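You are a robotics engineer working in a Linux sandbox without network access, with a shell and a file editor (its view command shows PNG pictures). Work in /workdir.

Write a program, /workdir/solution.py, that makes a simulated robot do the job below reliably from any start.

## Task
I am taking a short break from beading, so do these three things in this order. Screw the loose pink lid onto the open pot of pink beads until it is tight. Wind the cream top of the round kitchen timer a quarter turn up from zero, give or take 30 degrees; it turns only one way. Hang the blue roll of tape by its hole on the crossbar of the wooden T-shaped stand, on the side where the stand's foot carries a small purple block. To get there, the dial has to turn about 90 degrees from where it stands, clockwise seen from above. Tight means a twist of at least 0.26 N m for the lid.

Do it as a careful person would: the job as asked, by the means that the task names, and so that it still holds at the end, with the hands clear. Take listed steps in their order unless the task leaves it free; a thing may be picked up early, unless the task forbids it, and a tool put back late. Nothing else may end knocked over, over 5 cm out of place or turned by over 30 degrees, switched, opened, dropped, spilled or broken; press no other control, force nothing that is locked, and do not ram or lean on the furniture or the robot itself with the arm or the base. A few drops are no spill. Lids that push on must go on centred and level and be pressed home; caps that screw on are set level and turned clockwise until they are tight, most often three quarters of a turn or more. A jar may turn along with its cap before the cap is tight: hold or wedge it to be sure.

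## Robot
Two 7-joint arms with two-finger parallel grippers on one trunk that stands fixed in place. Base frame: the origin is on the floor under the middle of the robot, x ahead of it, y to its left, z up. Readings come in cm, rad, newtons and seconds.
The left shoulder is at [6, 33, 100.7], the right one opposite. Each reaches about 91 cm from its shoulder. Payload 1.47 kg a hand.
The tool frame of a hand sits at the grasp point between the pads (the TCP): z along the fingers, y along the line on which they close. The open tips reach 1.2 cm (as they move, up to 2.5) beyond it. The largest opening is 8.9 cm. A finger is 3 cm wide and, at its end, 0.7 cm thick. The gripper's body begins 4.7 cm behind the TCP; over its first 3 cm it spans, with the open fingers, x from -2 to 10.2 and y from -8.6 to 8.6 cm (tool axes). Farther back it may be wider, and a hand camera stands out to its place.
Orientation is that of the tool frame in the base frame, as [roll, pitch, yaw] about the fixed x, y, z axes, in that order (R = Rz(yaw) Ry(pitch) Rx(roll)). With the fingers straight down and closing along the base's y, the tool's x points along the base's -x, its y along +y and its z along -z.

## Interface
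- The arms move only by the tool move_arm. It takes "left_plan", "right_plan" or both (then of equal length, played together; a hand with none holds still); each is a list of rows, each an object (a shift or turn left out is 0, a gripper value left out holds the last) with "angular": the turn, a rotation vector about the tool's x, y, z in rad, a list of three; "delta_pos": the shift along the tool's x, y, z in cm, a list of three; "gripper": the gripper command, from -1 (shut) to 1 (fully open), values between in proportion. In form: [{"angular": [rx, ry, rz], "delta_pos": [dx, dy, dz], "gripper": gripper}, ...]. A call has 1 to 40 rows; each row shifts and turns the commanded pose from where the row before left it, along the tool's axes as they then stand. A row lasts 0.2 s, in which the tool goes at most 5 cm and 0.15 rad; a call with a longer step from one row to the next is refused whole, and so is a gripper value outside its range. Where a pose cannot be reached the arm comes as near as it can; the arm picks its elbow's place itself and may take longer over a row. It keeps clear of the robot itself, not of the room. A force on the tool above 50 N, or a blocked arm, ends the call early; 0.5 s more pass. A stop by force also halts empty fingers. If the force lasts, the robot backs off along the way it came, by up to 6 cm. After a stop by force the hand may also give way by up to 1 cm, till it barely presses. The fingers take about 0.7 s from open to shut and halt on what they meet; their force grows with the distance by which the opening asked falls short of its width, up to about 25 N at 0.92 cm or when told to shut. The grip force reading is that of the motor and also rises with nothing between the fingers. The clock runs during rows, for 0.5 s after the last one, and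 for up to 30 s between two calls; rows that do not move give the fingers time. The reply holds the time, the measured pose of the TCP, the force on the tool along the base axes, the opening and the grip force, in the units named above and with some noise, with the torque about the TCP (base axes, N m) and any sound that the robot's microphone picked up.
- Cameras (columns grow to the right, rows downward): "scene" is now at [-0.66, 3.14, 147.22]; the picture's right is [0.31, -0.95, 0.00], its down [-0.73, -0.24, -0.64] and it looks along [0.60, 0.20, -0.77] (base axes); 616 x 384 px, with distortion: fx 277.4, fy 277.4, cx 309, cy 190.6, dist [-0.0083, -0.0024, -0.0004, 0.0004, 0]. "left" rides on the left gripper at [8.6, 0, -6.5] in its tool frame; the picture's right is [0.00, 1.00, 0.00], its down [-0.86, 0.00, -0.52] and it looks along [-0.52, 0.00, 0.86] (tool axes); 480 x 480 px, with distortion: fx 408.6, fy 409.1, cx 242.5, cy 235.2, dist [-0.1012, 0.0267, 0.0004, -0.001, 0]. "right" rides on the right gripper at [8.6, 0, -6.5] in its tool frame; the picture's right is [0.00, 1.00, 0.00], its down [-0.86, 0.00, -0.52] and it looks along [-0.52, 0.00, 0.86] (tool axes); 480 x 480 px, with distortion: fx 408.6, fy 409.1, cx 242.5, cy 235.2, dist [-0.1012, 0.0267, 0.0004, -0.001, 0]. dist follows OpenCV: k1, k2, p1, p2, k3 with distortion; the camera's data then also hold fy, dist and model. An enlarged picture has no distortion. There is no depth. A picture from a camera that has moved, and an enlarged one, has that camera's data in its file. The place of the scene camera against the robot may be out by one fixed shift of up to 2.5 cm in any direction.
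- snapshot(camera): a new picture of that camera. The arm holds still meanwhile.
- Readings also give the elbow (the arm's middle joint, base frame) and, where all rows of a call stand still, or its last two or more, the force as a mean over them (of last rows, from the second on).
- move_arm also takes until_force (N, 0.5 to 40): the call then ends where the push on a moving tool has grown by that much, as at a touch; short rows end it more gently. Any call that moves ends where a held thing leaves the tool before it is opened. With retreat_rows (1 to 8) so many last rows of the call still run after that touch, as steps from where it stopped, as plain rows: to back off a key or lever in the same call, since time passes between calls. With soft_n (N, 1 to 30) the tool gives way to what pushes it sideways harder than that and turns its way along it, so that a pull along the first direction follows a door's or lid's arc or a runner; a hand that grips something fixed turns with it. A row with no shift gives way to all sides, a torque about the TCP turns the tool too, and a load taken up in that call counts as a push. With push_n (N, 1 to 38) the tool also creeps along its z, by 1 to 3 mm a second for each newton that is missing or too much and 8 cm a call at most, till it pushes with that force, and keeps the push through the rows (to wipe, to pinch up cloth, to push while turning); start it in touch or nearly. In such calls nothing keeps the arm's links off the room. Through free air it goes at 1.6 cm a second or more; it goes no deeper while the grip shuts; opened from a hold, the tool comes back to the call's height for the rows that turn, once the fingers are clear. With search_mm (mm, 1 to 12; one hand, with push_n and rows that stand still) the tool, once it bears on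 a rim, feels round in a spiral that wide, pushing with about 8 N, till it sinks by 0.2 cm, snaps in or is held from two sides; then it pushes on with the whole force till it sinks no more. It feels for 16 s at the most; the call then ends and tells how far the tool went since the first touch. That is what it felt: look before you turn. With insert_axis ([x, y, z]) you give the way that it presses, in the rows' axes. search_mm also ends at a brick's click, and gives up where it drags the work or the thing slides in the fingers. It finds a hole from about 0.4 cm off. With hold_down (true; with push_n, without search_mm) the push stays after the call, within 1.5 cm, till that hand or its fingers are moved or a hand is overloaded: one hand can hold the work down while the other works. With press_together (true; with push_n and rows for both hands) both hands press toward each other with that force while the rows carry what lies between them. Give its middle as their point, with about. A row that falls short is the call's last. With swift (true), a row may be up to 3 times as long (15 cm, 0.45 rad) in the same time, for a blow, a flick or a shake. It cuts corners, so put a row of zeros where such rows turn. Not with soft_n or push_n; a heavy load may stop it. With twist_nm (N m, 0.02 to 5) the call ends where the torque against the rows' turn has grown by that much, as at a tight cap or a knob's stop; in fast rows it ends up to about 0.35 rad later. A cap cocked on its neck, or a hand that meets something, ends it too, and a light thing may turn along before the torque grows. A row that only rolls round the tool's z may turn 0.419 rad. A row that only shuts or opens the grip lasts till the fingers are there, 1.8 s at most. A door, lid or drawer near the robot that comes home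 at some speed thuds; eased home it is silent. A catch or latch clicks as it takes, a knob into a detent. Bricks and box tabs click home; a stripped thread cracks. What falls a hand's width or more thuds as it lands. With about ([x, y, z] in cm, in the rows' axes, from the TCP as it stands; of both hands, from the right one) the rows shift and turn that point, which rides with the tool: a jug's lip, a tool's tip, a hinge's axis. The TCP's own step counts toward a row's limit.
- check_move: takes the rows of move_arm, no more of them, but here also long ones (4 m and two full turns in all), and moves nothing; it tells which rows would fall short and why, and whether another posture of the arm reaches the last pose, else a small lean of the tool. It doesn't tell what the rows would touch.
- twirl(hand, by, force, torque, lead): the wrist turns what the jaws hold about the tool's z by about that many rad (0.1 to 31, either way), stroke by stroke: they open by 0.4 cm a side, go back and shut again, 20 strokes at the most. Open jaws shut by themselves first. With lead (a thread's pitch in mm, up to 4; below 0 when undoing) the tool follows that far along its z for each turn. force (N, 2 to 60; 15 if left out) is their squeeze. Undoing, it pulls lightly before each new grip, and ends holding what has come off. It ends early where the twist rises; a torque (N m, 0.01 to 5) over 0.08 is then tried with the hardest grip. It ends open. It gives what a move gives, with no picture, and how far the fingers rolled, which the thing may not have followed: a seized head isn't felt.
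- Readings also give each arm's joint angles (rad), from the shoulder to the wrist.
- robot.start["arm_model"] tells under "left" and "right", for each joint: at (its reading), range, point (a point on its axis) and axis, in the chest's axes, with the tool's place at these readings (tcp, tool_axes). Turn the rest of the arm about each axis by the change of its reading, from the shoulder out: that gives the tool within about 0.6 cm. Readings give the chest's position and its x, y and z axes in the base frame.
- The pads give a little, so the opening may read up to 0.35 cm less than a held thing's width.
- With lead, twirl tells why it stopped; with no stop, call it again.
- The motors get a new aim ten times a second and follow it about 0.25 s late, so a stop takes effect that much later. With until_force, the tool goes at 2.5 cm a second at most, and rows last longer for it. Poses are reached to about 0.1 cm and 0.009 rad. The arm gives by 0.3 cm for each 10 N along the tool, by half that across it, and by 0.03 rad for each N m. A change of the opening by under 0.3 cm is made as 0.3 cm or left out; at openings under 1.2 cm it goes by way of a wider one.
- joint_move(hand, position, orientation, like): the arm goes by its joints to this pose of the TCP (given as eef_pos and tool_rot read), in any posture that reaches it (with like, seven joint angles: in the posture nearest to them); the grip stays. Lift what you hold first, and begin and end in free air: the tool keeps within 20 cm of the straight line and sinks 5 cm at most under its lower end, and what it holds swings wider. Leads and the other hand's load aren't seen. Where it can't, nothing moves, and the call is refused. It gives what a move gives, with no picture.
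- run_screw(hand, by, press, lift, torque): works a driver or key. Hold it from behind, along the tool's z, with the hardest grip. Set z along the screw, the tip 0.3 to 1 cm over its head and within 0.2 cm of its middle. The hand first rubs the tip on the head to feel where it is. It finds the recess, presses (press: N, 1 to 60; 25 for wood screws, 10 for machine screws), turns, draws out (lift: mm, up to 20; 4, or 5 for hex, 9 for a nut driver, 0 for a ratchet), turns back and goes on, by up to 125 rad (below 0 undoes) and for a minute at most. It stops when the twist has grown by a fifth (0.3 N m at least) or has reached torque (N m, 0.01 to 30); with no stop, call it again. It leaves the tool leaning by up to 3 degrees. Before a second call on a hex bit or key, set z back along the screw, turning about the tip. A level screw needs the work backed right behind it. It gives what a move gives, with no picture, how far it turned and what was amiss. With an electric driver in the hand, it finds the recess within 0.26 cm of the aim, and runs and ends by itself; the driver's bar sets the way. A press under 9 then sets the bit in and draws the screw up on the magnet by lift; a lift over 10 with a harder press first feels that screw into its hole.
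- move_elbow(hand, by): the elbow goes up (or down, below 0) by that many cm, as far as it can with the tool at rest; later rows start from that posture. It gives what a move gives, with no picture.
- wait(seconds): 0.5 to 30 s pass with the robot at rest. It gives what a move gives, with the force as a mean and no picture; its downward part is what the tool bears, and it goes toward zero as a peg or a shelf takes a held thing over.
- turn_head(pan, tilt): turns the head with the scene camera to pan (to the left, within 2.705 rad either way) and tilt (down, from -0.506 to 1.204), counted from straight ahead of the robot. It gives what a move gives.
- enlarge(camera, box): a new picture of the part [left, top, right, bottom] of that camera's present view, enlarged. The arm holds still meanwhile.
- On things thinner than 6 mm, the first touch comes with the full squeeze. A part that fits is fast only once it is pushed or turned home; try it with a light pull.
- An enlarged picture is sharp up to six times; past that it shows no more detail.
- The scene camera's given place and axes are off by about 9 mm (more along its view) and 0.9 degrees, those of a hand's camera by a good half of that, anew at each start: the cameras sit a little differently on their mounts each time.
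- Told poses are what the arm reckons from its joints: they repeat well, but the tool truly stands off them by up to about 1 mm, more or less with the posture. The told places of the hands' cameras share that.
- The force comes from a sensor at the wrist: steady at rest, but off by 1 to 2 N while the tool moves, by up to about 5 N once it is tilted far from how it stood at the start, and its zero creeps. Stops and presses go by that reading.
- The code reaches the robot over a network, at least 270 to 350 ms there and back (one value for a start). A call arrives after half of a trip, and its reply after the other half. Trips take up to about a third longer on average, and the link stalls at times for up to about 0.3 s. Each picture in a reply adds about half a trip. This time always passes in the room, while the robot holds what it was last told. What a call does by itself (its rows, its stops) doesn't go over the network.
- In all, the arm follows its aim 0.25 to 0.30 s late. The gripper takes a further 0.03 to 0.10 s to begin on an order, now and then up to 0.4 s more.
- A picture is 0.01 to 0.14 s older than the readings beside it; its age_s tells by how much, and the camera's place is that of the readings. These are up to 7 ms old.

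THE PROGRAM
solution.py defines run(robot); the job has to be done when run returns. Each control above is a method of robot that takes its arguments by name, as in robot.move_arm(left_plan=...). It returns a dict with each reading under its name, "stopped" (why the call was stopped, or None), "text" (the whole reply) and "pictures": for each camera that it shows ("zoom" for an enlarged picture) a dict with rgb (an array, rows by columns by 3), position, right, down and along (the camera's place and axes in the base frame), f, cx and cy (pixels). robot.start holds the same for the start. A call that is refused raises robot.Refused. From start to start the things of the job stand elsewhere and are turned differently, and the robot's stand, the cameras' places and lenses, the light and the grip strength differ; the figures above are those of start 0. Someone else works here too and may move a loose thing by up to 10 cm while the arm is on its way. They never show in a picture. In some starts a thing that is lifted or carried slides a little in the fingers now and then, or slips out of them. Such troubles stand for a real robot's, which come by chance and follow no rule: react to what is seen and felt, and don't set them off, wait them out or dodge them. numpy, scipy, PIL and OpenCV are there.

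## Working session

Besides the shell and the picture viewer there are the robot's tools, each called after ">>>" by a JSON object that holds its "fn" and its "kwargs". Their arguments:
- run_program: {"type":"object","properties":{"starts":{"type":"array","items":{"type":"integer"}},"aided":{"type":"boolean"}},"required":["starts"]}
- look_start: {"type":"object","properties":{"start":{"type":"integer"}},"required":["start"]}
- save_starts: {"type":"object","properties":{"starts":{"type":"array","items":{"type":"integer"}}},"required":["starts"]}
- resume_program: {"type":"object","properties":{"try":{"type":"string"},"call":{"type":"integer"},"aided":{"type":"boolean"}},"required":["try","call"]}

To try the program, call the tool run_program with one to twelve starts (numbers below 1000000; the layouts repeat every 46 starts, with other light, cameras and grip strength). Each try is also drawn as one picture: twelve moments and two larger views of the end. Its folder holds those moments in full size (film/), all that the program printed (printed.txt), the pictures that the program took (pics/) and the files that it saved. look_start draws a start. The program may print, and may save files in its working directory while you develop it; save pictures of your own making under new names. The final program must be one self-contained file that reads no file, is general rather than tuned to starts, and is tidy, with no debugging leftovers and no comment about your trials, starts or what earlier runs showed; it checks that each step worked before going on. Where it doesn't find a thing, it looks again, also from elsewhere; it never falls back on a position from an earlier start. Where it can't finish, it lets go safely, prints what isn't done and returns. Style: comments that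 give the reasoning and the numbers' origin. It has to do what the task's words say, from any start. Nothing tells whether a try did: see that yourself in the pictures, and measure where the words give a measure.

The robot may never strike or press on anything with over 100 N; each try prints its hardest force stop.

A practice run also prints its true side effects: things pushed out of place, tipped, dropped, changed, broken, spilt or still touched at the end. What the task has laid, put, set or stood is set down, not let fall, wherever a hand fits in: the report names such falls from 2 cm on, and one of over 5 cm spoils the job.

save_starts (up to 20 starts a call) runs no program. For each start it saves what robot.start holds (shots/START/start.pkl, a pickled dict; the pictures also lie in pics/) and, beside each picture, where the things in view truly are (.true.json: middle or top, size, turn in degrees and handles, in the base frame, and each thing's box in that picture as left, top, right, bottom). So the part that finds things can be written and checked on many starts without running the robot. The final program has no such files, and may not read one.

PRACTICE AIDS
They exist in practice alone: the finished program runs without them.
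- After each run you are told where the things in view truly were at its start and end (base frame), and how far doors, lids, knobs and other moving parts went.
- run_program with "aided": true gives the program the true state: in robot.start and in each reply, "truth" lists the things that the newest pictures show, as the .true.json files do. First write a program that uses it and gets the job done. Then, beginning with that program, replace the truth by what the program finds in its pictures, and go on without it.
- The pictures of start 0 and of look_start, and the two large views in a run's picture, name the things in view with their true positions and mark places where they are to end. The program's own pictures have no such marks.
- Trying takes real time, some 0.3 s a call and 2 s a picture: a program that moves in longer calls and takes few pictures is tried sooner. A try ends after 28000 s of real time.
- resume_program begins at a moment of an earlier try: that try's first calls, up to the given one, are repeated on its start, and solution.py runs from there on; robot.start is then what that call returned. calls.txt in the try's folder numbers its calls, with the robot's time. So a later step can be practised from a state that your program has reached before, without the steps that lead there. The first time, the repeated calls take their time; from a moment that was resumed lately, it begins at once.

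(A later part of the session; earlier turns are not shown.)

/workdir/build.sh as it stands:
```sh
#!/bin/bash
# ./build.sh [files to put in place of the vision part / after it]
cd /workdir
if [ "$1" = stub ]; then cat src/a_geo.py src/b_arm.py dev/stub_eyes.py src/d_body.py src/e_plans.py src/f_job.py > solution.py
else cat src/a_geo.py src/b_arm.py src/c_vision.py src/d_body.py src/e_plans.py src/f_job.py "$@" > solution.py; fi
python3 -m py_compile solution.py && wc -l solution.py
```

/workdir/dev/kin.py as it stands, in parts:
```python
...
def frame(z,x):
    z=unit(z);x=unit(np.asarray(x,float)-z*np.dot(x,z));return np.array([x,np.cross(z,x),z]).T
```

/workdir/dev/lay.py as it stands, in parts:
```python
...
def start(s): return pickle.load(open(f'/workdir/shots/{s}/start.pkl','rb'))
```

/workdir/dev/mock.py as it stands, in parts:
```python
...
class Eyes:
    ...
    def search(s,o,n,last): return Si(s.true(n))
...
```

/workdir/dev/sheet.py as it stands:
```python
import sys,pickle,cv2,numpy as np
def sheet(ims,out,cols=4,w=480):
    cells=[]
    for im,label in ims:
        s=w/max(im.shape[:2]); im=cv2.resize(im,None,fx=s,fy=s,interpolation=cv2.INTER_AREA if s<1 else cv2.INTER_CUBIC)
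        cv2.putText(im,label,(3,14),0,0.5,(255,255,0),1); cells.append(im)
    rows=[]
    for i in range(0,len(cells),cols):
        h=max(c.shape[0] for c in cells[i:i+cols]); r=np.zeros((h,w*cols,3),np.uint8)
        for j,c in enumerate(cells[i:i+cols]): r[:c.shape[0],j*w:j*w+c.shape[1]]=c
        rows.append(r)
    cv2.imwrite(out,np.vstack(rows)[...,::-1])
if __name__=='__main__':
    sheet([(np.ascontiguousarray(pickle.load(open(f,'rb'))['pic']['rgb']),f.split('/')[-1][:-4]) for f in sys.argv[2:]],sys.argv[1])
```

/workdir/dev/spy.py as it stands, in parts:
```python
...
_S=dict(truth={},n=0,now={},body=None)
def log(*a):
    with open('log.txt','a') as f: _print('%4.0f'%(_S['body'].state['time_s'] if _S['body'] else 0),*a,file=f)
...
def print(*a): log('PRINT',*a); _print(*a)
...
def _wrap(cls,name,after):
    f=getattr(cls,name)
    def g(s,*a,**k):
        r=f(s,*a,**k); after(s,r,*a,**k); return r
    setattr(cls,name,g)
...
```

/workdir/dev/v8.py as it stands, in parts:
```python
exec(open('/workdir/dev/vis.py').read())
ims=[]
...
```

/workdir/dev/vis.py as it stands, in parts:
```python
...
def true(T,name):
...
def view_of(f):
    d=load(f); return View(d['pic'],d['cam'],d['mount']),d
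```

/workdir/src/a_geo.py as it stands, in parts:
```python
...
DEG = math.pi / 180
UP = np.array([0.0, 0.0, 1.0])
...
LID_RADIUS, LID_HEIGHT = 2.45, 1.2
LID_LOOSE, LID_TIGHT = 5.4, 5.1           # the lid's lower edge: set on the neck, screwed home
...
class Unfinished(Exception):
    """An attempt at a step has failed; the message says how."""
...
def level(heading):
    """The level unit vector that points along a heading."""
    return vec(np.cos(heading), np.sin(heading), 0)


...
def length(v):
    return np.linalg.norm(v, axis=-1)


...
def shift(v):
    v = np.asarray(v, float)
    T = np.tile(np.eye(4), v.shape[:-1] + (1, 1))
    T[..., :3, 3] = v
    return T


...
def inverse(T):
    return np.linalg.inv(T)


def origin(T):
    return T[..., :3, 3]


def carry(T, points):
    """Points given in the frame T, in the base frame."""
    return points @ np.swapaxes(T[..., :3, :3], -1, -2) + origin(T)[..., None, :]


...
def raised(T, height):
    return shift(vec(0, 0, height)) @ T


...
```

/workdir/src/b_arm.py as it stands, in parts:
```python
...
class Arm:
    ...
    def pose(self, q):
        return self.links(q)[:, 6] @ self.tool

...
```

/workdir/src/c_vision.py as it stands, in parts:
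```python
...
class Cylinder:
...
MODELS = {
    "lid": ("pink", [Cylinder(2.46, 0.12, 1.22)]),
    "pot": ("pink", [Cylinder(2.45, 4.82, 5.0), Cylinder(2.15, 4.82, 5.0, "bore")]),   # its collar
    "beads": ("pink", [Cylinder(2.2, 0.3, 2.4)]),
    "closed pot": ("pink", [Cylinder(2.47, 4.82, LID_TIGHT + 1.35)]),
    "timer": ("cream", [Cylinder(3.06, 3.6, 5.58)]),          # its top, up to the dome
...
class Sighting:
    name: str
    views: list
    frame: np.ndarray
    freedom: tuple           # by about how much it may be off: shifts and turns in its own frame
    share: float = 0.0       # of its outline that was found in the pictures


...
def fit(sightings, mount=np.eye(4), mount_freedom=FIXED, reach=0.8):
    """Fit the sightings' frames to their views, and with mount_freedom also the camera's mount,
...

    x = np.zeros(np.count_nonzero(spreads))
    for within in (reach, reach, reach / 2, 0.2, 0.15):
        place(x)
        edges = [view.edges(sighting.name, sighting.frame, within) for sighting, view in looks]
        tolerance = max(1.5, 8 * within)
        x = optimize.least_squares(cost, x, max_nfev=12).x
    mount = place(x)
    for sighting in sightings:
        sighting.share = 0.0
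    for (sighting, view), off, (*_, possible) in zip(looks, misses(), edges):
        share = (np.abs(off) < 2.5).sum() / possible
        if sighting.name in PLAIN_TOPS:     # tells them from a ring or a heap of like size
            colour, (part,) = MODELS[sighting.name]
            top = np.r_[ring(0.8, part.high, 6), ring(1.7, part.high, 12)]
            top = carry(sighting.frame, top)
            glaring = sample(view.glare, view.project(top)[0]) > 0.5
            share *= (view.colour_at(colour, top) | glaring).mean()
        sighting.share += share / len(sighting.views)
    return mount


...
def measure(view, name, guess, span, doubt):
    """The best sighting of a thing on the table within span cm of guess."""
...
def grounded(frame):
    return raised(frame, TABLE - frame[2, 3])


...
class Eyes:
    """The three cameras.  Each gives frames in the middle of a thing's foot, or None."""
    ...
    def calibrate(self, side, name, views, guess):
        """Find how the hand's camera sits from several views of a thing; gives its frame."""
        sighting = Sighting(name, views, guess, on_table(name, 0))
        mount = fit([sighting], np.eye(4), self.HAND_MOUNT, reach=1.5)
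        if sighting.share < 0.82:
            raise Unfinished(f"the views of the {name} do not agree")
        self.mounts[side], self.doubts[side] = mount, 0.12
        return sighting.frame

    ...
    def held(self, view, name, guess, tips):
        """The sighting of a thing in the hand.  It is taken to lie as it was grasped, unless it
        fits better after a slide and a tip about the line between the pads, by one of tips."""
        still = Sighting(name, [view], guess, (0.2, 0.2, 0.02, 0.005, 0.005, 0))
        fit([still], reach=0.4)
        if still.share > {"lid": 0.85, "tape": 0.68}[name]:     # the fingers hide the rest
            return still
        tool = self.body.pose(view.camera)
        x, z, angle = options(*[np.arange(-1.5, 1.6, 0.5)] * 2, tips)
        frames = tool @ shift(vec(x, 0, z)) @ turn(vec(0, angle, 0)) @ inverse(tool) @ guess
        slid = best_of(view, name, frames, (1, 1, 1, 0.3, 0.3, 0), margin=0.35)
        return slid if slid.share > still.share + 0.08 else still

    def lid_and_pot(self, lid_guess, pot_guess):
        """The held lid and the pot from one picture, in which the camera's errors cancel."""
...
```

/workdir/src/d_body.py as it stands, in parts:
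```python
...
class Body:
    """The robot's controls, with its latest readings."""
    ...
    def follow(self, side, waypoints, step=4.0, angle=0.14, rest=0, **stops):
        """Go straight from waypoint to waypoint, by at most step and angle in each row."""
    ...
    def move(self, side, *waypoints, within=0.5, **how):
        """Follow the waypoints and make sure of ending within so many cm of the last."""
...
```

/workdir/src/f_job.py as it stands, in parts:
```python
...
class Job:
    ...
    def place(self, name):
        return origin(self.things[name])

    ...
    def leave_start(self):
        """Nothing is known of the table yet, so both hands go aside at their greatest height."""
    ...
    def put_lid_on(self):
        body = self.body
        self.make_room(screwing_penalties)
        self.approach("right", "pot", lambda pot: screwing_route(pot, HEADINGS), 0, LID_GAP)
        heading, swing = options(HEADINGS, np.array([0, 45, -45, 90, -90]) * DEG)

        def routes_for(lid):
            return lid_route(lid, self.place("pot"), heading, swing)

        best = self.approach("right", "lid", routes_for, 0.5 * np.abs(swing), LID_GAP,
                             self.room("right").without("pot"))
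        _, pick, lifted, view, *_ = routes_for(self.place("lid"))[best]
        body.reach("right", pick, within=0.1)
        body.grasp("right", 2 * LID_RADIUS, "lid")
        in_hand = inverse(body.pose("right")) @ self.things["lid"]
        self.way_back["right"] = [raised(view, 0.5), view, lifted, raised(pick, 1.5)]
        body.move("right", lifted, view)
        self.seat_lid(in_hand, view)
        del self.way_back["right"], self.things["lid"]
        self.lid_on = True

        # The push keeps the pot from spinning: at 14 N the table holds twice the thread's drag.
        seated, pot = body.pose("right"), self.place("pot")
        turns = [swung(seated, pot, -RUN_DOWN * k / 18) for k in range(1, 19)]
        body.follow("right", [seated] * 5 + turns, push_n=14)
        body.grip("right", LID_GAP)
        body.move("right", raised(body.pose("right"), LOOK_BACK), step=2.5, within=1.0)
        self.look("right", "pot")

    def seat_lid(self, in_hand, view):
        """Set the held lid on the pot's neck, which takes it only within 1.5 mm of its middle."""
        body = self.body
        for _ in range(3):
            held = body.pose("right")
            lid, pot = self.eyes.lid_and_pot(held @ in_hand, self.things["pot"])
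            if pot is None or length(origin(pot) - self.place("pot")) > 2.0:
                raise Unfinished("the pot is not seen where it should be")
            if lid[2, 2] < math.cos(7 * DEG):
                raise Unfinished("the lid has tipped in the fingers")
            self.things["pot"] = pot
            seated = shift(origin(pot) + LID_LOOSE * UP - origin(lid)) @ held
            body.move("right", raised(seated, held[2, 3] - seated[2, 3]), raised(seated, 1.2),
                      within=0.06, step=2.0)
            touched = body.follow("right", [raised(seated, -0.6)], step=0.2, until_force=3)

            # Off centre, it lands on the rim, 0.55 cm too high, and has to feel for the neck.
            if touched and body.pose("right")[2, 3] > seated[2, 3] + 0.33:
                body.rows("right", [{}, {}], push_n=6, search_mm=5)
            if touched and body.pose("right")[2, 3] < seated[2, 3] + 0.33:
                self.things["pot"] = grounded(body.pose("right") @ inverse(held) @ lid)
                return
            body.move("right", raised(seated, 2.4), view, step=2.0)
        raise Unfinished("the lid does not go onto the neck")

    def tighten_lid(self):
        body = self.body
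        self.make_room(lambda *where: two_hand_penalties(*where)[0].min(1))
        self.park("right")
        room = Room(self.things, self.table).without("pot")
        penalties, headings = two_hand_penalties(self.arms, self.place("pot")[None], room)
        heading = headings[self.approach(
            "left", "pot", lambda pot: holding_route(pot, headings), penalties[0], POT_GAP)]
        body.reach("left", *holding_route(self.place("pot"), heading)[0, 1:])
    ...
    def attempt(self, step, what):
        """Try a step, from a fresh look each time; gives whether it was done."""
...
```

View /tmp/a.png

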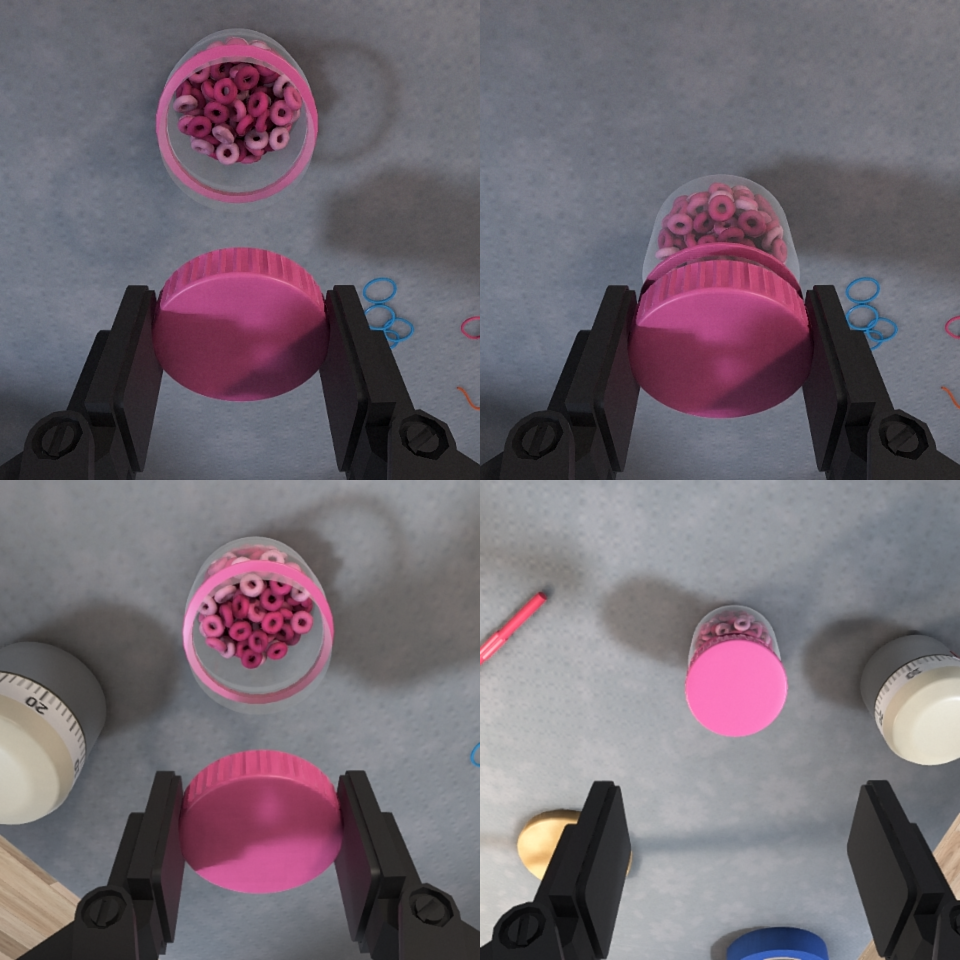

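```bash
cd /workdir; cat > dev/h2.py <<'E'
exec(open('/workdir/dev/vis.py').read())
import re
rows=[]
for lf in sorted(glob.glob('/workdir/runs/0[23]*_start*/log.txt')):
    L=open(lf).read().split('\n')
    for i,l in enumerate(L):
        m=re.search(r'held (\d+) lid ([\d.]+) slid \[(.*?)\] tipped \S+ err \[(.*?)\]',l)
        if not m: continue
        f=lf.replace('log.txt','p%03d_right.pkl'%int(m[1]))
        if not os.path.exists(f): continue
        v,d=view_of(f); t=d['truth']['lid']; c=np.array(t['centre'])
        slid=np.array(m[3].split(),float); err=np.array(m[4].split(),float)
        guess=shift(c+err-slid-[0,0,0.6])
        P=true(d['truth'],'pot'); pot=measure(v,'pot',P,1.2,0.05); pe=origin(pot.frame)-origin(P)
        if pot.share<0.5: continue
        out=[]
        for fr,re_ in (((0.2,0.2,0.02,0.005,0.005,0),0.4),((0.5,0.5,0.3,0.005,0.005,0),0.4),((0.5,0.5,0.3,0.05,0.05,0),0.4)):
            s=Sighting('lid',[v],guess,fr); fit([s],reach=re_)
            e=carry(s.frame,0.6*UP[None])[0]-c-pe
            e=d['tool'][:3,:3].T@e*(1,1,-1)
            out.append('%.2f %5.2f %5.2f %5.2f t%.1f'%(s.share,*e,np.arccos(s.frame[2,2])/DEG))
        print(lf.split('/')[3].ljust(13),'S' if 'SEARCH' in ''.join(L[i:i+8]) else ' ',' | '.join(out),'tilt',t['tilt'],'dz %.2f'%(c[2]-0.6-guess[2,3]))
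E
python3 dev/h2.py
```

```text
023_start7      0.97 -0.01  0.02 -0.01 t0.0 | 0.97 -0.03  0.03 -0.03 t0.0 | 0.97 -0.03  0.02 -0.04 t0.4 tilt 1 dz 0.01
023_start7      0.94  0.00 -0.02  0.06 t0.0 | 0.95 -0.05 -0.01 -0.00 t0.0 | 0.95 -0.06 -0.01 -0.02 t0.4 tilt 0 dz -0.07
023_start7      0.94  0.05  0.01  0.00 t0.0 | 0.94  0.01  0.01 -0.05 t0.0 | 0.95 -0.01  0.02 -0.07 t0.7 tilt 1 dz -0.01
024_start0      0.94 -0.02  0.07  0.03 t0.1 | 0.95 -0.10  0.07 -0.05 t0.0 | 0.98 -0.14  0.08 -0.09 t0.9 tilt 0 dz -0.04
024_start1      0.92 -0.00  0.04  0.04 t0.1 | 0.94 -0.07  0.05 -0.02 t0.0 | 0.94 -0.09  0.05 -0.04 t0.5 tilt 0 dz -0.05
024_start2      0.89 -0.04 -0.08  0.07 t0.0 | 0.89 -0.05 -0.08  0.05 t0.0 | 0.89 -0.08 -0.07  0.02 t1.0 tilt 0 dz -0.07
024_start2      0.91 -0.02  0.02  0.00 t0.0 | 0.91 -0.03  0.02 -0.00 t0.0 | 0.91 -0.06  0.03 -0.04 t1.0 tilt 0 dz 0.00
024_start2      0.88 -0.04 -0.06 -0.07 t0.1 | 0.89  0.01 -0.07 -0.01 t0.0 | 0.89 -0.04 -0.06 -0.07 t1.4 tilt 0 dz 0.08
024_start2      0.89 -0.03 -0.08  0.00 t0.1 | 0.89 -0.01 -0.07  0.02 t0.0 | 0.91 -0.06 -0.07 -0.04 t1.3 tilt 0 dz 0.00
024_start2      0.91 -0.08  0.02 -0.05 t0.1 | 0.91 -0.04  0.02 -0.01 t0.0 | 0.91 -0.09  0.02 -0.06 t1.2 tilt 0 dz 0.05
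024_start3      1.00 -0.02 -0.00 -0.05 t0.1 | 1.00 -0.10 -0.00 -0.14 t0.0 | 1.00 -0.12 -0.00 -0.17 t0.6 tilt 0 dz 0.04
025_start10   S 0.95 -0.04 -0.01 -0.02 t0.0 | 0.95 -0.05 -0.01 -0.04 t0.0 | 0.98 -0.07 -0.01 -0.06 t0.8 tilt 1 dz 0.02
025_start11     0.95  0.01  0.02  0.03 t0.0 | 0.97 -0.02  0.03 -0.02 t0.0 | 0.95 -0.04  0.03 -0.05 t0.6 tilt 0 dz -0.03
025_start12     0.91 -0.01  0.00 -0.01 t0.1 | 0.91 -0.08  0.01 -0.08 t0.0 | 0.91 -0.05  0.01 -0.05 t0.6 tilt 0 dz 0.00
025_start13   S 0.98  0.00 -0.01  0.02 t0.1 | 1.00 -0.09  0.00 -0.09 t0.0 | 0.98 -0.11  0.00 -0.12 t0.8 tilt 1 dz -0.03
025_start14     0.94  0.01  0.05 -0.07 t0.1 | 0.95 -0.05  0.04 -0.14 t0.0 | 0.94 -0.05  0.04 -0.15 t0.8 tilt 0 dz 0.06
025_start15     0.88 -0.02 -0.01 -0.02 t0.0 | 0.88 -0.04 -0.01 -0.04 t0.0 | 0.86 -0.07 -0.00 -0.07 t0.8 tilt 0 dz 0.02
025_start2      0.88  0.01 -0.06 -0.06 t0.1 | 0.86  0.04 -0.06 -0.02 t0.0 | 0.89 -0.00 -0.05 -0.07 t1.2 tilt 0 dz 0.06
025_start4    S 1.00 -0.06  0.00 -0.01 t0.1 | 1.00 -0.02  0.00  0.03 t0.0 | 1.00 -0.05  0.00  0.00 t0.7 tilt 1 dz 0.02
025_start6      0.95  0.02  0.04 -0.02 t0.0 | 0.95 -0.04  0.04 -0.07 t0.0 | 0.95 -0.07  0.05 -0.11 t0.9 tilt 0 dz 0.01
025_start9      1.00  0.02 -0.01 -0.03 t0.0 | 1.00  0.01 -0.01 -0.04 t0.0 | 0.98 -0.01 -0.01 -0.06 t0.6 tilt 0 dz 0.03
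026_start107    0.89 -0.03  0.02  0.04 t0.1 | 0.89 -0.11  0.02 -0.04 t0.0 | 0.91 -0.14  0.02 -0.07 t0.9 tilt 0 dz -0.05
026_start16     0.95 -0.06 -0.05 -0.06 t0.1 | 0.98 -0.13 -0.05 -0.14 t0.0 | 0.95 -0.11 -0.06 -0.11 t1.1 tilt 0 dz 0.05
026_start17   S 1.00 -0.07  0.03 -0.08 t0.1 | 1.00  0.00  0.03 -0.01 t0.0 | 1.00 -0.03  0.03 -0.03 t0.7 tilt 0 dz 0.09
026_start18   S 0.82 -0.14  0.00 -0.22 t0.1 | 0.89 -0.01 -0.02 -0.06 t0.0 | 0.89 -0.03 -0.02 -0.08 t0.4 tilt 0 dz 0.23
026_start19     0.98  0.02  0.03  0.02 t0.0 | 1.00 -0.04  0.03 -0.04 t0.0 | 0.98 -0.05  0.03 -0.05 t0.5 tilt 0 dz -0.03
026_start5    S 0.97 -0.01 -0.07 -0.01 t0.1 | 0.97 -0.06 -0.07 -0.07 t0.0 | 0.97 -0.07 -0.06 -0.08 t0.9 tilt 1 dz 0.00
026_start61     0.91 -0.01  0.01  0.01 t0.1 | 0.92 -0.05  0.02 -0.03 t0.0 | 0.92 -0.05  0.02 -0.03 t0.1 tilt 0 dz -0.01
026_start8      0.97 -0.00  0.02 -0.02 t0.1 | 0.98 -0.10  0.03 -0.14 t0.0 | 0.97 -0.12  0.03 -0.16 t0.8 tilt 1 dz 0.01
028_start20     0.54  0.30 -0.17  0.41 t0.1 | 0.88 -0.02 -0.02 -0.05 t0.0 | 0.88 -0.03 -0.02 -0.05 t0.2 tilt 0 dz -0.42
028_start21     0.97 22.28 -38.72  2.50 t0.1 | 0.97 22.21 -38.72  2.44 t0.0 | 0.97 22.20 -38.71  2.43 t0.4 tilt 0 dz -2.64
028_start22     0.88  0.04  0.03  0.01 t0.1 | 0.94 -0.08  0.06 -0.13 t0.0 | 0.95 -0.10  0.07 -0.16 t0.6 tilt 1 dz -0.02
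028_start23     0.89  0.04  0.00  0.08 t0.1 | 0.92 -0.05  0.02 -0.01 t0.0 | 0.91 -0.07  0.02 -0.03 t0.5 tilt 1 dz -0.09
028_start24     0.95 -0.12  0.03 -0.03 t0.0 | 0.98 -0.15  0.03 -0.06 t0.0 | 0.95 -0.17  0.03 -0.09 t1.0 tilt 1 dz 0.03
028_start25     0.95  0.02  0.03 -0.02 t0.0 | 0.95 -0.02  0.04 -0.07 t0.1 | 0.98 -0.06  0.05 -0.12 t1.4 tilt 0 dz 0.02
028_start26   S 0.98 -0.08 -0.06 -0.13 t0.1 | 0.98 -0.06 -0.06 -0.10 t0.0 | 0.98 -0.07 -0.06 -0.12 t0.6 tilt 1 dz 0.14
028_start27     0.98 -35.29 -27.25  2.93 t0.1 | 0.98 -35.36 -27.24  2.86 t0.0 | 0.98 -35.40 -27.24  2.82 t1.0 tilt 0 dz -2.88
028_start28   S 0.92 -0.03 -0.00 -0.07 t0.1 | 0.94 -0.10 -0.01 -0.14 t0.0 | 0.92 -0.09 -0.01 -0.13 t0.2 tilt 0 dz 0.06
028_start29     0.95  0.00 -0.05  0.03 t0.0 | 0.97 -0.05 -0.04 -0.02 t0.0 | 0.95 -0.08 -0.05 -0.05 t0.8 tilt 0 dz -0.04
028_start30     1.00  0.04  0.09  0.06 t0.1 | 0.98 -0.03  0.09 -0.02 t0.0 | 0.97 -0.04  0.09 -0.03 t0.6 tilt 0 dz -0.07
028_start31     1.00 -0.02  0.01 -0.04 t0.1 | 1.00 -0.07  0.01 -0.09 t0.0 | 1.00 -0.07  0.01 -0.10 t0.4 tilt 1 dz 0.03
029_start15   S 0.85  0.05 -0.02  0.07 t0.1 | 0.91 -0.08 -0.00 -0.08 t0.0 | 0.91 -0.09 -0.00 -0.09 t0.4 tilt 0 dz -0.08
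029_start20     0.88  0.01 -0.01  0.02 t0.0 | 0.88  0.00 -0.00  0.01 t0.0 | 0.91 -0.04  0.00 -0.05 t1.1 tilt 1 dz -0.02
029_start29   S 0.97 -0.03 -0.01  0.05 t0.0 | 0.97 -0.06 -0.01  0.01 t0.0 | 0.98 -0.09 -0.01 -0.02 t0.9 tilt 0 dz -0.05
029_start32     0.71 -0.20  0.08 -0.26 t0.1 | 1.00 -0.05  0.07 -0.03 t0.1 | 1.00 -0.12  0.07 -0.12 t2.0 tilt 1 dz 0.27
029_start33     0.98 -0.00 -0.05  0.01 t0.0 | 1.00 -0.01 -0.05 -0.00 t0.0 | 1.00 -0.03 -0.05 -0.02 t0.4 tilt 0 dz -0.01
029_start49     0.97 -0.04  0.02 -0.07 t0.0 | 0.98 -0.08  0.02 -0.12 t0.0 | 0.97 -0.10  0.02 -0.14 t0.5 tilt 0 dz 0.06
029_start53     0.98  0.01 -0.01 -0.04 t0.1 | 1.00 -0.06 -0.00 -0.13 t0.0 | 1.00 -0.07 -0.01 -0.13 t1.0 tilt 1 dz 0.03
029_start58     0.97  0.02  0.05 -0.05 t0.1 | 1.00 -0.07  0.05 -0.16 t0.0 | 1.00 -0.06  0.05 -0.15 t0.7 tilt 1 dz 0.04
029_start59   S 0.92 -0.03 -0.01 -0.02 t0.0 | 0.94 -0.06 -0.01 -0.06 t0.0 | 0.97 -0.09 -0.00 -0.08 t0.6 tilt 0 dz 0.01
029_start60     0.91  0.05 -0.00 -0.01 t0.1 | 0.98 -0.08 -0.00 -0.18 t0.0 | 0.97 -0.06 -0.01 -0.16 t0.6 tilt 0 dz 0.00
```

```bash
cd /workdir; cat > dev/h3.py <<'E'
exec(open('/workdir/dev/vis.py').read())
import re
cases=[]
for lf in sorted(glob.glob('/workdir/runs/0[23]*_start*/log.txt')):
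    L=open(lf).read().split('\n')
    for i,l in enumerate(L):
        m=re.search(r'held (\d+) lid ([\d.]+) slid \[(.*?)\] tipped \S+ err \[(.*?)\]',l)
        if not m: continue
        f=lf.replace('log.txt','p%03d_right.pkl'%int(m[1]))
        if not os.path.exists(f): continue
        v,d=view_of(f); t=d['truth']['lid']; c=np.array(t['centre'])
        slid=np.array(m[3].split(),float); err=np.array(m[4].split(),float)
        if length(err)>1: continue
        guess=shift(c+err-slid-[0,0,0.6])
        P=true(d['truth'],'pot'); pot=measure(v,'pot',P,1.2,0.05); pe=origin(pot.frame)-origin(P)
        if pot.share<0.5: continue
        cases.append((v,d,guess,c,pe,'SEARCH' in ''.join(L[i:i+8])))
for R,lo,hi in ((2.46,0.12,1.22),(2.445,0.12,1.22),(2.46,0.15,1.19),(2.45,0.14,1.21)):
  MODELS['lid']=("pink",[Cylinder(R,lo,hi)])
  for fr in ((0.5,0.5,0.3,0.005,0.005,0),(0.5,0.5,0.1,0.005,0.005,0),(0.5,0.5,0.3,0.02,0.02,0)):
    E=[]
    for v,d,guess,c,pe,S in cases:
        s=Sighting('lid',[v],guess,fr); fit([s],reach=0.4)
        e=carry(s.frame,0.6*UP[None])[0]-c-pe
        E.append(np.r_[d['tool'][:3,:3].T@e*(1,1,-1),s.share])
    E=np.array(E); print(R,lo,hi,fr[2:4],'mean',E.mean(0).round(3).tolist(),'sd',E.std(0).round(3).tolist(),'max',np.abs(E[:,:3]).max(0),E[:,3].min())
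E
python3 dev/h3.py
```

```text
2.46 0.12 1.22 (0.3, 0.005) mean [-0.051, 0.004, -0.055, 0.951] sd [0.038, 0.04, 0.055, 0.042] max [0.15 0.09 0.18] 0.8615384615384616
2.46 0.12 1.22 (0.1, 0.005) mean [-0.036, 0.0, -0.039, 0.944] sd [0.059, 0.046, 0.07, 0.06] max [0.3  0.16 0.31] 0.6307692307692307
2.46 0.12 1.22 (0.3, 0.02) mean [-0.059, 0.004, -0.064, 0.95] sd [0.036, 0.04, 0.05, 0.04] max [0.15 0.09 0.17] 0.8769230769230769
2.445 0.12 1.22 (0.3, 0.005) mean [-0.006, 0.004, -0.013, 0.951] sd [0.038, 0.039, 0.054, 0.042] max [0.1  0.09 0.14] 0.8615384615384616
2.445 0.12 1.22 (0.1, 0.005) mean [-0.002, 0.002, -0.009, 0.947] sd [0.051, 0.043, 0.063, 0.054] max [0.27 0.13 0.27] 0.6923076923076923
2.445 0.12 1.22 (0.3, 0.02) mean [-0.014, 0.004, -0.023, 0.95] sd [0.036, 0.039, 0.05, 0.041] max [0.11 0.09 0.13] 0.8769230769230769
2.46 0.15 1.19 (0.3, 0.005) mean [-0.002, 0.002, 0.001, 0.943] sd [0.039, 0.04, 0.056, 0.047] max [0.11 0.09 0.13] 0.8461538461538461
2.46 0.15 1.19 (0.1, 0.005) mean [-0.001, -0.0, 0.002, 0.939] sd [0.054, 0.045, 0.066, 0.055] max [0.29 0.15 0.31] 0.6923076923076923
2.46 0.15 1.19 (0.3, 0.02) mean [-0.019, 0.003, -0.019, 0.948] sd [0.036, 0.04, 0.05, 0.042] max [0.12 0.09 0.13] 0.8615384615384616
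2.45 0.14 1.21 (0.3, 0.005) mean [0.004, 0.003, -0.004, 0.949] sd [0.039, 0.039, 0.055, 0.044] max [0.1  0.09 0.13] 0.8615384615384616
2.45 0.14 1.21 (0.1, 0.005) mean [0.006, 0.001, -0.002, 0.945] sd [0.053, 0.044, 0.065, 0.054] max [0.29 0.14 0.3 ] 0.7076923076923077
2.45 0.14 1.21 (0.3, 0.02) mean [-0.009, 0.004, -0.018, 0.949] sd [0.036, 0.039, 0.05, 0.042] max [0.11 0.09 0.13] 0.8615384615384616
```

```bash
cd /workdir; python3 - <<'E'
import re
def sub(f,a,b):
    s=open(f).read(); assert s.count(a)==1,(f,a,s.count(a)); open(f,'w').write(s.replace(a,b))
sub('src/c_vision.py','"lid": ("pink", [Cylinder(2.46, 0.12, 1.22)]),','"lid": ("pink", [Cylinder(LID_RADIUS, 0.14, 1.21)]),')
sub('src/c_vision.py','''        """The sighting of a thing in the hand.  It is taken to lie as it was grasped, unless it
        fits better after a slide and a tip about the line between the pads, by one of tips."""
        still = Sighting(name, [view], guess, (0.2, 0.2, 0.02, 0.005, 0.005, 0))
        fit([still], reach=0.4)
        if still.share > {"lid": 0.85, "tape": 0.68}[name]:     # the fingers hide the rest
            return still
''','''        """The sighting of a thing in the hand: about as it was grasped, unless it fits better
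        after a long slide and a tip about the line between the pads, by one of tips."""
        still = Sighting(name, [view], guess, (0.5, 0.5, 0.3, 0.01, 0.01, 0))
        fit([still], reach=0.4)
        if still.share > {"lid": 0.84, "tape": 0.68}[name]:     # the fingers hide the rest
            return still
''')
sub('src/c_vision.py','''    for sighting in sightings:
        sighting.share = 0.0
''','''    for sighting in sightings:
        sighting.share = 1.0
''')
sub('src/c_vision.py','sighting.share += share / len(sighting.views)','sighting.share = min(sighting.share, share)')
sub('src/c_vision.py','share: float = 0.0       # of its outline that was found in the pictures','share: float = 0.0       # of its outline that was found, in the worst of the pictures')
sub('src/c_vision.py','if sighting.share < 0.82:','if sighting.share < 0.55:')
s=open('src/f_job.py').read()
a=s.index('    def seat_lid'); b=s.index('    def tighten_lid')
s=s[:a]+'''    def seat_lid(self, in_hand):
        """Set the held lid on the pot's neck, which takes it only within 1.5 mm of its middle."""
        body, held = self.body, self.body.pose("right")
        lid, pot = self.eyes.lid_and_pot(held @ in_hand, self.things["pot"])
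        if pot is None or length(origin(pot) - self.place("pot")) > 2.0:
            raise Unfinished("the pot is not seen where it should be")
        if lid[2, 2] < math.cos(7 * DEG):
            raise Unfinished("the lid has tipped in the fingers")
        seated = shift(origin(pot) + LID_LOOSE * UP - origin(lid)) @ held
        body.move("right", raised(seated, held[2, 3] - seated[2, 3]), raised(seated, 1.2),
                  within=0.06, step=2.0)
        if not body.follow("right", [raised(seated, -1.4)], step=0.2, until_force=3):
            raise Unfinished("the lid does not meet the pot")

        # Off centre, it lands on the rim, 0.55 cm too high, and has to feel for the neck.  So it
        # does when it lands too low, as it has then slid in the fingers and may be on either.
        # It is not lifted again: once the thread has caught, the pot would come along.
        if not -0.2 < body.pose("right")[2, 3] - seated[2, 3] < 0.25:
            body.rows("right", [{}, {}], push_n=6, search_mm=5)
        self.things["pot"] = grounded(body.pose("right") @ inverse(held) @ lid)

'''+s[b:]
s=s.replace('self.seat_lid(in_hand, view)','self.seat_lid(in_hand)')
open('src/f_job.py','w').write(s)
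E
cat > dev/x2.py <<'E'

_lp=Eyes.lid_and_pot
def _lp2(s,*a):
    lid,pot=_lp(s,*a); r=np.random.default_rng(int(abs(s.body.robot.start['left_eef_pos'][0])*1000))
    off=r.choice([0.3,0.4,0.55,0.8])*level(r.uniform(0,6.28)); log('OFFSET',off)
    return lid,shift(off)@pot
Eyes.lid_and_pot=_lp2
_r=Body.rows
def _r2(s,side,rows,**k):
    if 'search_mm' in k: return None
    return _r(s,side,rows,**k)
Body.rows=_r2
_wrap(Job,'look',lambda s,r,side,name: name=='pot' and log('   lid truth',{k:_S['truth'].get('lid',{}).get(k) for k in ('centre','tilt')},_S['truth']['pink bead pot']['centre'],_S['truth']['pink bead pot']['yaw']))
def run(robot):
    job=Job(robot); job.leave_start(); job.attempt(job.get_ready,'ready'); job.attempt(job.close_pot,'close')
E
./build.sh dev/spy.py dev/x2.py; grep -h "at right.*until_force" runs/02[5-9]*/log.txt | awk '$0~/8[23]\.[0-9]+ ?\]/' | sed -E 's/.* (8[23]\.[0-9]+) ?\].*/\1/' | sort | tr '\n' ' '
```

```text
1937 solution.py
82.24 82.75 82.79 82.8 82.8 82.8 82.81 82.82 82.82 82.82 82.83 82.83 82.83 82.83 82.83 82.83 82.84 82.84 82.84 82.85 82.87 82.87 82.88 82.89 82.91 82.91 82.94 83.07 83.11 83.27 83.28 83.29 83.3 83.32 83.33 83.33 83.34 83.4 83.41 83.42 
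```

>>> {"fn": "run_program", "kwargs": {"starts": [58,53,33,104,99,79], "aided": true}}

```text
start 58: the program ran to its end; ended at 306 s after 197 calls; force stops 0; side effects: none; picture: runs/030_start58/film.png
truly, at the start (base frame, cm): pink bead pot middle [53.8, -4.1, 78.0], turned 89.0 degrees; dial middle [58.1, -16.8, 79.8], turned to 0.0 degrees (shut 0.0, open 355.0); masking tape middle [56.2, 44.4, 76.2], turned 150.0 degrees; stand's bar top [78.4, 14.8, 92.8], turned -34.0 degrees; bracelet stand middle [74.3, 17.6, 85.1], turned -34.0 degrees; kitchen timer middle [58.1, -16.8, 76.7], turned -136.0 degrees; lid middle [53.0, -30.0, 75.6], turned -90.0 degrees; loom base middle [77.6, 17.4, 76.8], turned -34.0 degrees; C-clip middle [74.7, 32.9, 75.1], turned -27.0 degrees
truly, at the end (base frame, cm): pink bead pot middle [55.1, -3.3, 78.0], turned -40.0 degrees; dial middle [58.1, -16.8, 79.8], turned to 0.0 degrees (shut 0.0, open 355.0); masking tape middle [56.2, 44.4, 76.2], turned 150.0 degrees; stand's bar top [78.4, 14.8, 92.8], turned -34.0 degrees; lid middle [54.7, -3.8, 81.2], turned 131.0 degrees; bracelet stand middle [74.3, 17.6, 85.1], turned -34.0 degrees; loom base middle [77.6, 17.4, 76.8], turned -34.0 degrees; C-clip middle [76.3, 30.5, 75.1], turned -46.0 degrees; C-clip middle [74.7, 32.9, 75.1], turned -27.0 degrees; kitchen timer middle [58.1, -16.8, 76.7], turned -136.0 degrees; loom hook middle [78.8, -4.2, 75.3], turned 48.0 degrees; C-clip middle [79.8, 31.2, 75.1], turned -78.0 degrees; C-clip middle [78.2, 33.3, 75.1], turned 91.0 degrees; C-clip middle [73.8, 38.8, 75.5], turned 100.0 degrees; lid middle [75.0, 39.5, 77.8], turned -90.0 degrees; band drawer middle [59.2, 38.0, 65.1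], slid to 0.0 (shut 0.0, open 28.0)
truly, parts that move: dial turns from 0 (shut) to 355 (open) degrees: 0 at the start, 0 to 0 on the way, 0 at the end; tool drawer slides from 0 (shut) to 280 (open) mm: 0 at the start, 0 to 0 on the way, 0 at the end; kitchen scale tare button slides from 0 (shut) to 2 (open) mm: -0 at the start, -0 to -0 on the way, -0 at the end; band drawer slides from 0 (shut) to 280 (open) mm: 0 at the start, 0 to 0 on the way, 0 at the end
While trying to close: the pot is not seen where it should be.
While trying to close: the pot is not seen where it should be.
While trying to close: the pot is not seen where it should be.
While trying to close: the pot is not seen where it should be.
While trying to close: the pot is not seen where it should be.
While trying to close: the pot is not seen where it should be.
While trying to close: the pot is not seen where it should be.
While trying to close: the pot is not seen where it should be.

start 53: the program ran to its end; ended at 682 s after 511 calls; force stops 0; side effects: none; picture: runs/030_start53/film.png
truly, at the start (base frame, cm): pink bead pot middle [54.7, -14.2, 78.0], turned -120.0 degrees; dial middle [72.0, -9.7, 79.8], turned to 0.0 degrees (shut 0.0, open 355.0); masking tape middle [59.1, 27.7, 76.2], turned -68.0 degrees; stand's bar top [65.5, 5.2, 92.8], turned -36.0 degrees; lid middle [53.0, -25.0, 75.6], turned -90.0 degrees; bracelet stand middle [61.4, 8.1, 85.1], turned -36.0 degrees; loose blue loom band middle [69.4, -17.2, 75.1]; loose blue loom band middle [69.9, -21.0, 75.1]; loom base middle [64.7, 7.8, 76.8], turned -36.0 degrees; loose blue loom band middle [71.7, -21.1, 75.1]; loose blue loom band middle [71.8, -16.9, 75.2]; loose blue loom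 band middle [71.5, -15.0, 75.1]
truly, at the end (base frame, cm): pink bead pot middle [53.5, -13.5, 78.0], turned -32.0 degrees; dial middle [72.0, -9.7, 79.8], turned to 0.0 degrees (shut 0.0, open 355.0); masking tape middle [59.1, 27.7, 76.2], turned -68.0 degrees; stand's bar top [65.5, 5.2, 92.8], turned -36.0 degrees; lid middle [53.9, -14.3, 81.6], turned -173.0 degrees; tool drawer middle [59.2, -23.0, 65.1], slid to 0.0 (shut 0.0, open 28.0); kitchen timer middle [72.0, -9.7, 76.7], turned 63.0 degrees; bracelet stand middle [61.4, 8.1, 85.1], turned -36.0 degrees; loom base middle [64.7, 7.8, 76.8], turned -36.0 degrees; loom hook middle [78.8, 0.8, 75.3], turned 48.0 degrees; sorting bowl middle [75.0, -40.0, 76.9], turned -90.0 degrees; unfinished fishtail bracelet middle [88.4, 2.9, 75.4]
truly, parts that move: dial turns from 0 (shut) to 355 (open) degrees: 0 at the start, 0 to 0 on the way, 0 at the end; tool drawer slides from 0 (shut) to 280 (open) mm: 0 at the start, 0 to 0 on the way, 0 at the end; band drawer slides from 0 (shut) to 280 (open) mm: 0 at the start, 0 to 0 on the way, 0 at the end; kitchen scale tare button slides from 0 (shut) to 2 (open) mm: -0 at the start, -0 to -0 on the way, -0 at the end
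While trying to close: the pot is not seen where it should be.
While trying to close: the lid has not come tight.
While trying to close: the right hand met something on its way.
While trying to close: the pot is not seen where it should be.
While trying to close: the pot is not seen where it should be.
While trying to close: the pot is not seen where it should be.
While trying to close: the pot is not seen where it should be.
While trying to close: the pot is not seen where it should be.

start 33: the program ran to its end; ended at 256 s after 156 calls; force stops 0; side effects: none; picture: runs/030_start33/film.png
truly, at the start (base frame, cm): pink bead pot middle [54.6, -13.9, 78.0], turned -2.0 degrees; dial middle [74.1, -34.4, 79.8], turned to 0.0 degrees (shut 0.0, open 355.0); masking tape middle [62.6, 30.2, 76.2], turned -102.0 degrees; stand's bar top [61.1, 11.4, 92.8], turned -164.0 degrees; lid middle [58.0, -30.0, 75.6], turned -90.0 degrees; bracelet stand middle [65.9, 12.8, 85.1], turned -164.0 degrees; loom base middle [63.6, 10.4, 76.8], turned -164.0 degrees
truly, at the end (base frame, cm): pink bead pot middle [55.0, -14.7, 78.0], turned -137.0 degrees; dial middle [74.1, -34.4, 79.8], turned to 0.0 degrees (shut 0.0, open 355.0); masking tape middle [62.6, 30.2, 76.2], turned -102.0 degrees; stand's bar top [61.1, 11.4, 92.8], turned -164.0 degrees; lid middle [55.0, -14.7, 80.8], turned 175.0 degrees; loom base middle [63.6, 10.4, 76.8], turned -164.0 degrees; bracelet stand middle [65.9, 12.8, 85.1], turned -164.0 degrees; loose blue loom band middle [74.4, -22.2, 75.1]; loose blue loom band middle [76.5, -20.0, 75.1]; loose blue loom band middle [76.8, -21.9, 75.2]; loose blue loom band middle [74.9, -26.0, 75.1]; loom hook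 middle [83.8, -4.2, 75.3], turned 48.0 degrees; tool drawer middle [64.2, -28.0, 65.1], slid to 0.0 (shut 0.0, open 28.0); loose blue loom band middle [78.1, -22.9, 75.1]; loose blue loom band middle [77.5, -23.8, 75.1]; loose blue loom band middle [76.7, -26.1, 75.1]
truly, parts that move: dial turns from 0 (shut) to 355 (open) degrees: 0 at the start, 0 to 0 on the way, 0 at the end; tool drawer slides from 0 (shut) to 280 (open) mm: 0 at the start, 0 to 0 on the way, 0 at the end; band drawer slides from 0 (shut) to 280 (open) mm: 0 at the start, 0 to 0 on the way, 0 at the end

start 104: the program ran to its end; ended at 252 s after 161 calls; force stops 0; side effects: none; picture: runs/030_start104/film.png
truly, at the start (base frame, cm): pink bead pot middle [53.8, -4.1, 78.0], turned 89.0 degrees; dial middle [58.1, -16.8, 79.8], turned to 0.0 degrees (shut 0.0, open 355.0); masking tape middle [56.2, 44.4, 76.2], turned 150.0 degrees; stand's bar top [78.4, 14.8, 92.8], turned -34.0 degrees; kitchen timer middle [58.1, -16.8, 76.7], turned -136.0 degrees; lid middle [53.0, -30.0, 75.6], turned -90.0 degrees; loose blue loom band middle [69.4, -22.1, 75.1]; loose blue loom band middle [71.5, -20.0, 75.1]; loose blue loom band middle [69.9, -26.0, 75.1]; loose blue loom band middle [71.8, -21.9, 75.2]; loose blue loom band middle [72.5, -23.8, 75.1]; loose blue loom band middle [73.1, -22.9, 75.1]; loose blue loom band middle [71.7, -26.1, 75.1]
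truly, at the end (base frame, cm): pink bead pot middle [58.1, -2.0, 78.0], turned 164.0 degrees; dial middle [58.1, -16.8, 79.8], turned to 0.0 degrees (shut 0.0, open 355.0); masking tape middle [56.2, 44.4, 76.2], turned 150.0 degrees; stand's bar top [78.4, 14.8, 92.8], turned -34.0 degrees; lid middle [56.6, -1.8, 81.6], turned -34.0 degrees; bracelet stand middle [74.3, 17.6, 85.1], turned -34.0 degrees; kitchen timer middle [58.1, -16.8, 76.7], turned -136.0 degrees; loom hook middle [78.8, -4.2, 75.3], turned 48.0 degrees; C-clip middle [76.3, 30.5, 75.1], turned -46.0 degrees; loose blue loom band middle [71.5, -20.0, 75.1]; C-clip middle [74.7, 32.9, 75.1], turned -27.0 degrees; loose blue loom band middle [69.4, -22.1, 75.1]; loose blue loom band middle [71.8, -21.9, 75.2]; unfinished fishtail bracelet middle [88.4, -2.1, 75.4]; C-clip middle [79.8, 31.2, 75.1], turned -78.0 degrees; C-clip middle [78.2, 33.3, 75.1], turned 91.0 degrees
truly, parts that move: dial turns from 0 (shut) to 355 (open) degrees: 0 at the start, 0 to 0 on the way, 0 at the end; tool drawer slides from 0 (shut) to 280 (open) mm: 0 at the start, 0 to 0 on the way, 0 at the end; kitchen scale tare button slides from 0 (shut) to 2 (open) mm: -0 at the start, -0 to -0 on the way, -0 at the end; band drawer slides from 0 (shut) to 280 (open) mm: 0 at the start, 0 to 0 on the way, 0 at the end
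While trying to close: the pot is not seen where it should be.
While trying to close: the right hand met something on its way.

start 99: the program ran to its end; ended at 256 s after 160 calls; force stops 0; side effects: none; picture: runs/030_start99/film.png
truly, at the start (base frame, cm): pink bead pot middle [54.7, -14.2, 78.0], turned -120.0 degrees; dial middle [72.0, -9.7, 79.8], turned to 0.0 degrees (shut 0.0, open 355.0); masking tape middle [59.1, 27.7, 76.2], turned -68.0 degrees; stand's bar top [65.5, 5.2, 92.8], turned -36.0 degrees; bracelet stand middle [61.4, 8.1, 85.1], turned -36.0 degrees; lid middle [53.0, -25.0, 75.6], turned -90.0 degrees; loom base middle [64.7, 7.8, 76.8], turned -36.0 degrees; loose blue loom band middle [69.4, -17.2, 75.1]; loose blue loom band middle [69.9, -21.0, 75.1]; loose blue loom band middle [71.7, -21.1, 75.1]; loose blue loom band middle [71.8, -16.9, 75.2]; loose blue loom band middle [71.5, -15.0, 75.1]; loose blue loom band middle [72.5, -18.8, 75.1]; tool drawer middle [59.2, -23.0, 65.1], slid to 0.0 (shut 0.0, open 28.0)
truly, at the end (base frame, cm): pink bead pot middle [54.2, -11.0, 78.0], turned -32.0 degrees; dial middle [72.0, -9.7, 79.8], turned to 0.0 degrees (shut 0.0, open 355.0); masking tape middle [59.1, 27.7, 76.2], turned -68.0 degrees; stand's bar top [65.5, 5.2, 92.8], turned -36.0 degrees; lid middle [54.3, -11.6, 81.6], turned 71.0 degrees; bracelet stand middle [61.4, 8.1, 85.1], turned -36.0 degrees; loom base middle [64.7, 7.8, 76.8], turned -36.0 degrees; loose blue loom band middle [69.4, -17.2, 75.1]; tool drawer middle [59.2, -23.0, 65.1], slid to 0.0 (shut 0.0, open 28.0); kitchen timer middle [72.0, -9.7, 76.7], turned 63.0 degrees; loose blue loom band middle [71.5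, -15.0, 75.1]; loose blue loom band middle [69.9, -21.0, 75.1]; loose blue loom band middle [71.8, -16.9, 75.2]; loose blue loom band middle [72.5, -18.8, 75.1]; loose blue loom band middle [71.7, -21.1, 75.1]; loose blue loom band middle [73.1, -17.9, 75.1]
truly, parts that move: dial turns from 0 (shut) to 355 (open) degrees: 0 at the start, 0 to 0 on the way, 0 at the end; tool drawer slides from 0 (shut) to 280 (open) mm: 0 at the start, 0 to 0 on the way, 0 at the end; band drawer slides from 0 (shut) to 280 (open) mm: 0 at the start, 0 to 0 on the way, 0 at the end
While trying to close: the pot is not seen where it should be.

start 79: the program ran to its end; ended at 371 s after 298 calls; force stops 0; side effects: none; picture: runs/030_start79/film.png
truly, at the start (base frame, cm): pink bead pot middle [54.6, -13.9, 78.0], turned -2.0 degrees; dial middle [74.1, -34.4, 79.8], turned to 0.0 degrees (shut 0.0, open 355.0); masking tape middle [62.6, 30.2, 76.2], turned -102.0 degrees; stand's bar top [61.1, 11.4, 92.8], turned -164.0 degrees; bracelet stand middle [65.9, 12.8, 85.1], turned -164.0 degrees; loom base middle [63.6, 10.4, 76.8], turned -164.0 degrees; lid middle [58.0, -30.0, 75.6], turned -90.0 degrees
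truly, at the end (base frame, cm): pink bead pot middle [54.2, -14.4, 78.0], turned -135.0 degrees; dial middle [74.1, -34.4, 79.8], turned to 0.0 degrees (shut 0.0, open 355.0); masking tape middle [62.6, 30.2, 76.2], turned -102.0 degrees; stand's bar top [61.1, 11.4, 92.8], turned -164.0 degrees; lid middle [54.7, -13.9, 81.2], turned 134.0 degrees; loose blue loom band middle [74.4, -22.1, 75.1]; tool drawer middle [64.2, -28.0, 65.1], slid to 0.0 (shut 0.0, open 28.0); loose blue loom band middle [74.9, -26.0, 75.1]; loose blue loom band middle [76.5, -20.0, 75.1]; loose blue loom band middle [76.8, -21.9, 75.2]; loose blue loom band middle [76.7, -26.1, 75.1]; loose blue loom band middle [77.5, -23.8, 75.1]; loose blue loom band middle [78.1, -22.9, 75.1]; kitchen timer middle [74.1, -34.4, 76.7], turned 170.0 degrees; loom base middle [63.6, 10.4, 76.8], turned -164.0 degrees; bracelet stand middle [65.9, 12.8, 85.1], turned -164.0 degrees
truly, parts that move: dial turns from 0 (shut) to 355 (open) degrees: 0 at the start, 0 to 0 on the way, 0 at the end; tool drawer slides from 0 (shut) to 280 (open) mm: 0 at the start, 0 to 0 on the way, 0 at the end; kitchen scale tare button slides from 0 (shut) to 2 (open) mm: -0 at the start, -0 to -0 on the way, -0 at the end; band drawer slides from 0 (shut) to 280 (open) mm: 0 at the start, 0 to 0 on the way, 0 at the end
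While trying to close: the pot is not seen where it should be.
While trying to close: the pot is not seen where it should be.
While trying to close: the pot is not seen where it should be.
While trying to close: the pot is not seen where it should be.
While trying to close: the pot is not seen where it should be.
While trying to close: the pot is not seen where it should be.
While trying to close: the pot is not seen where it should be.
While trying to close: the pot is not seen where it should be.
```

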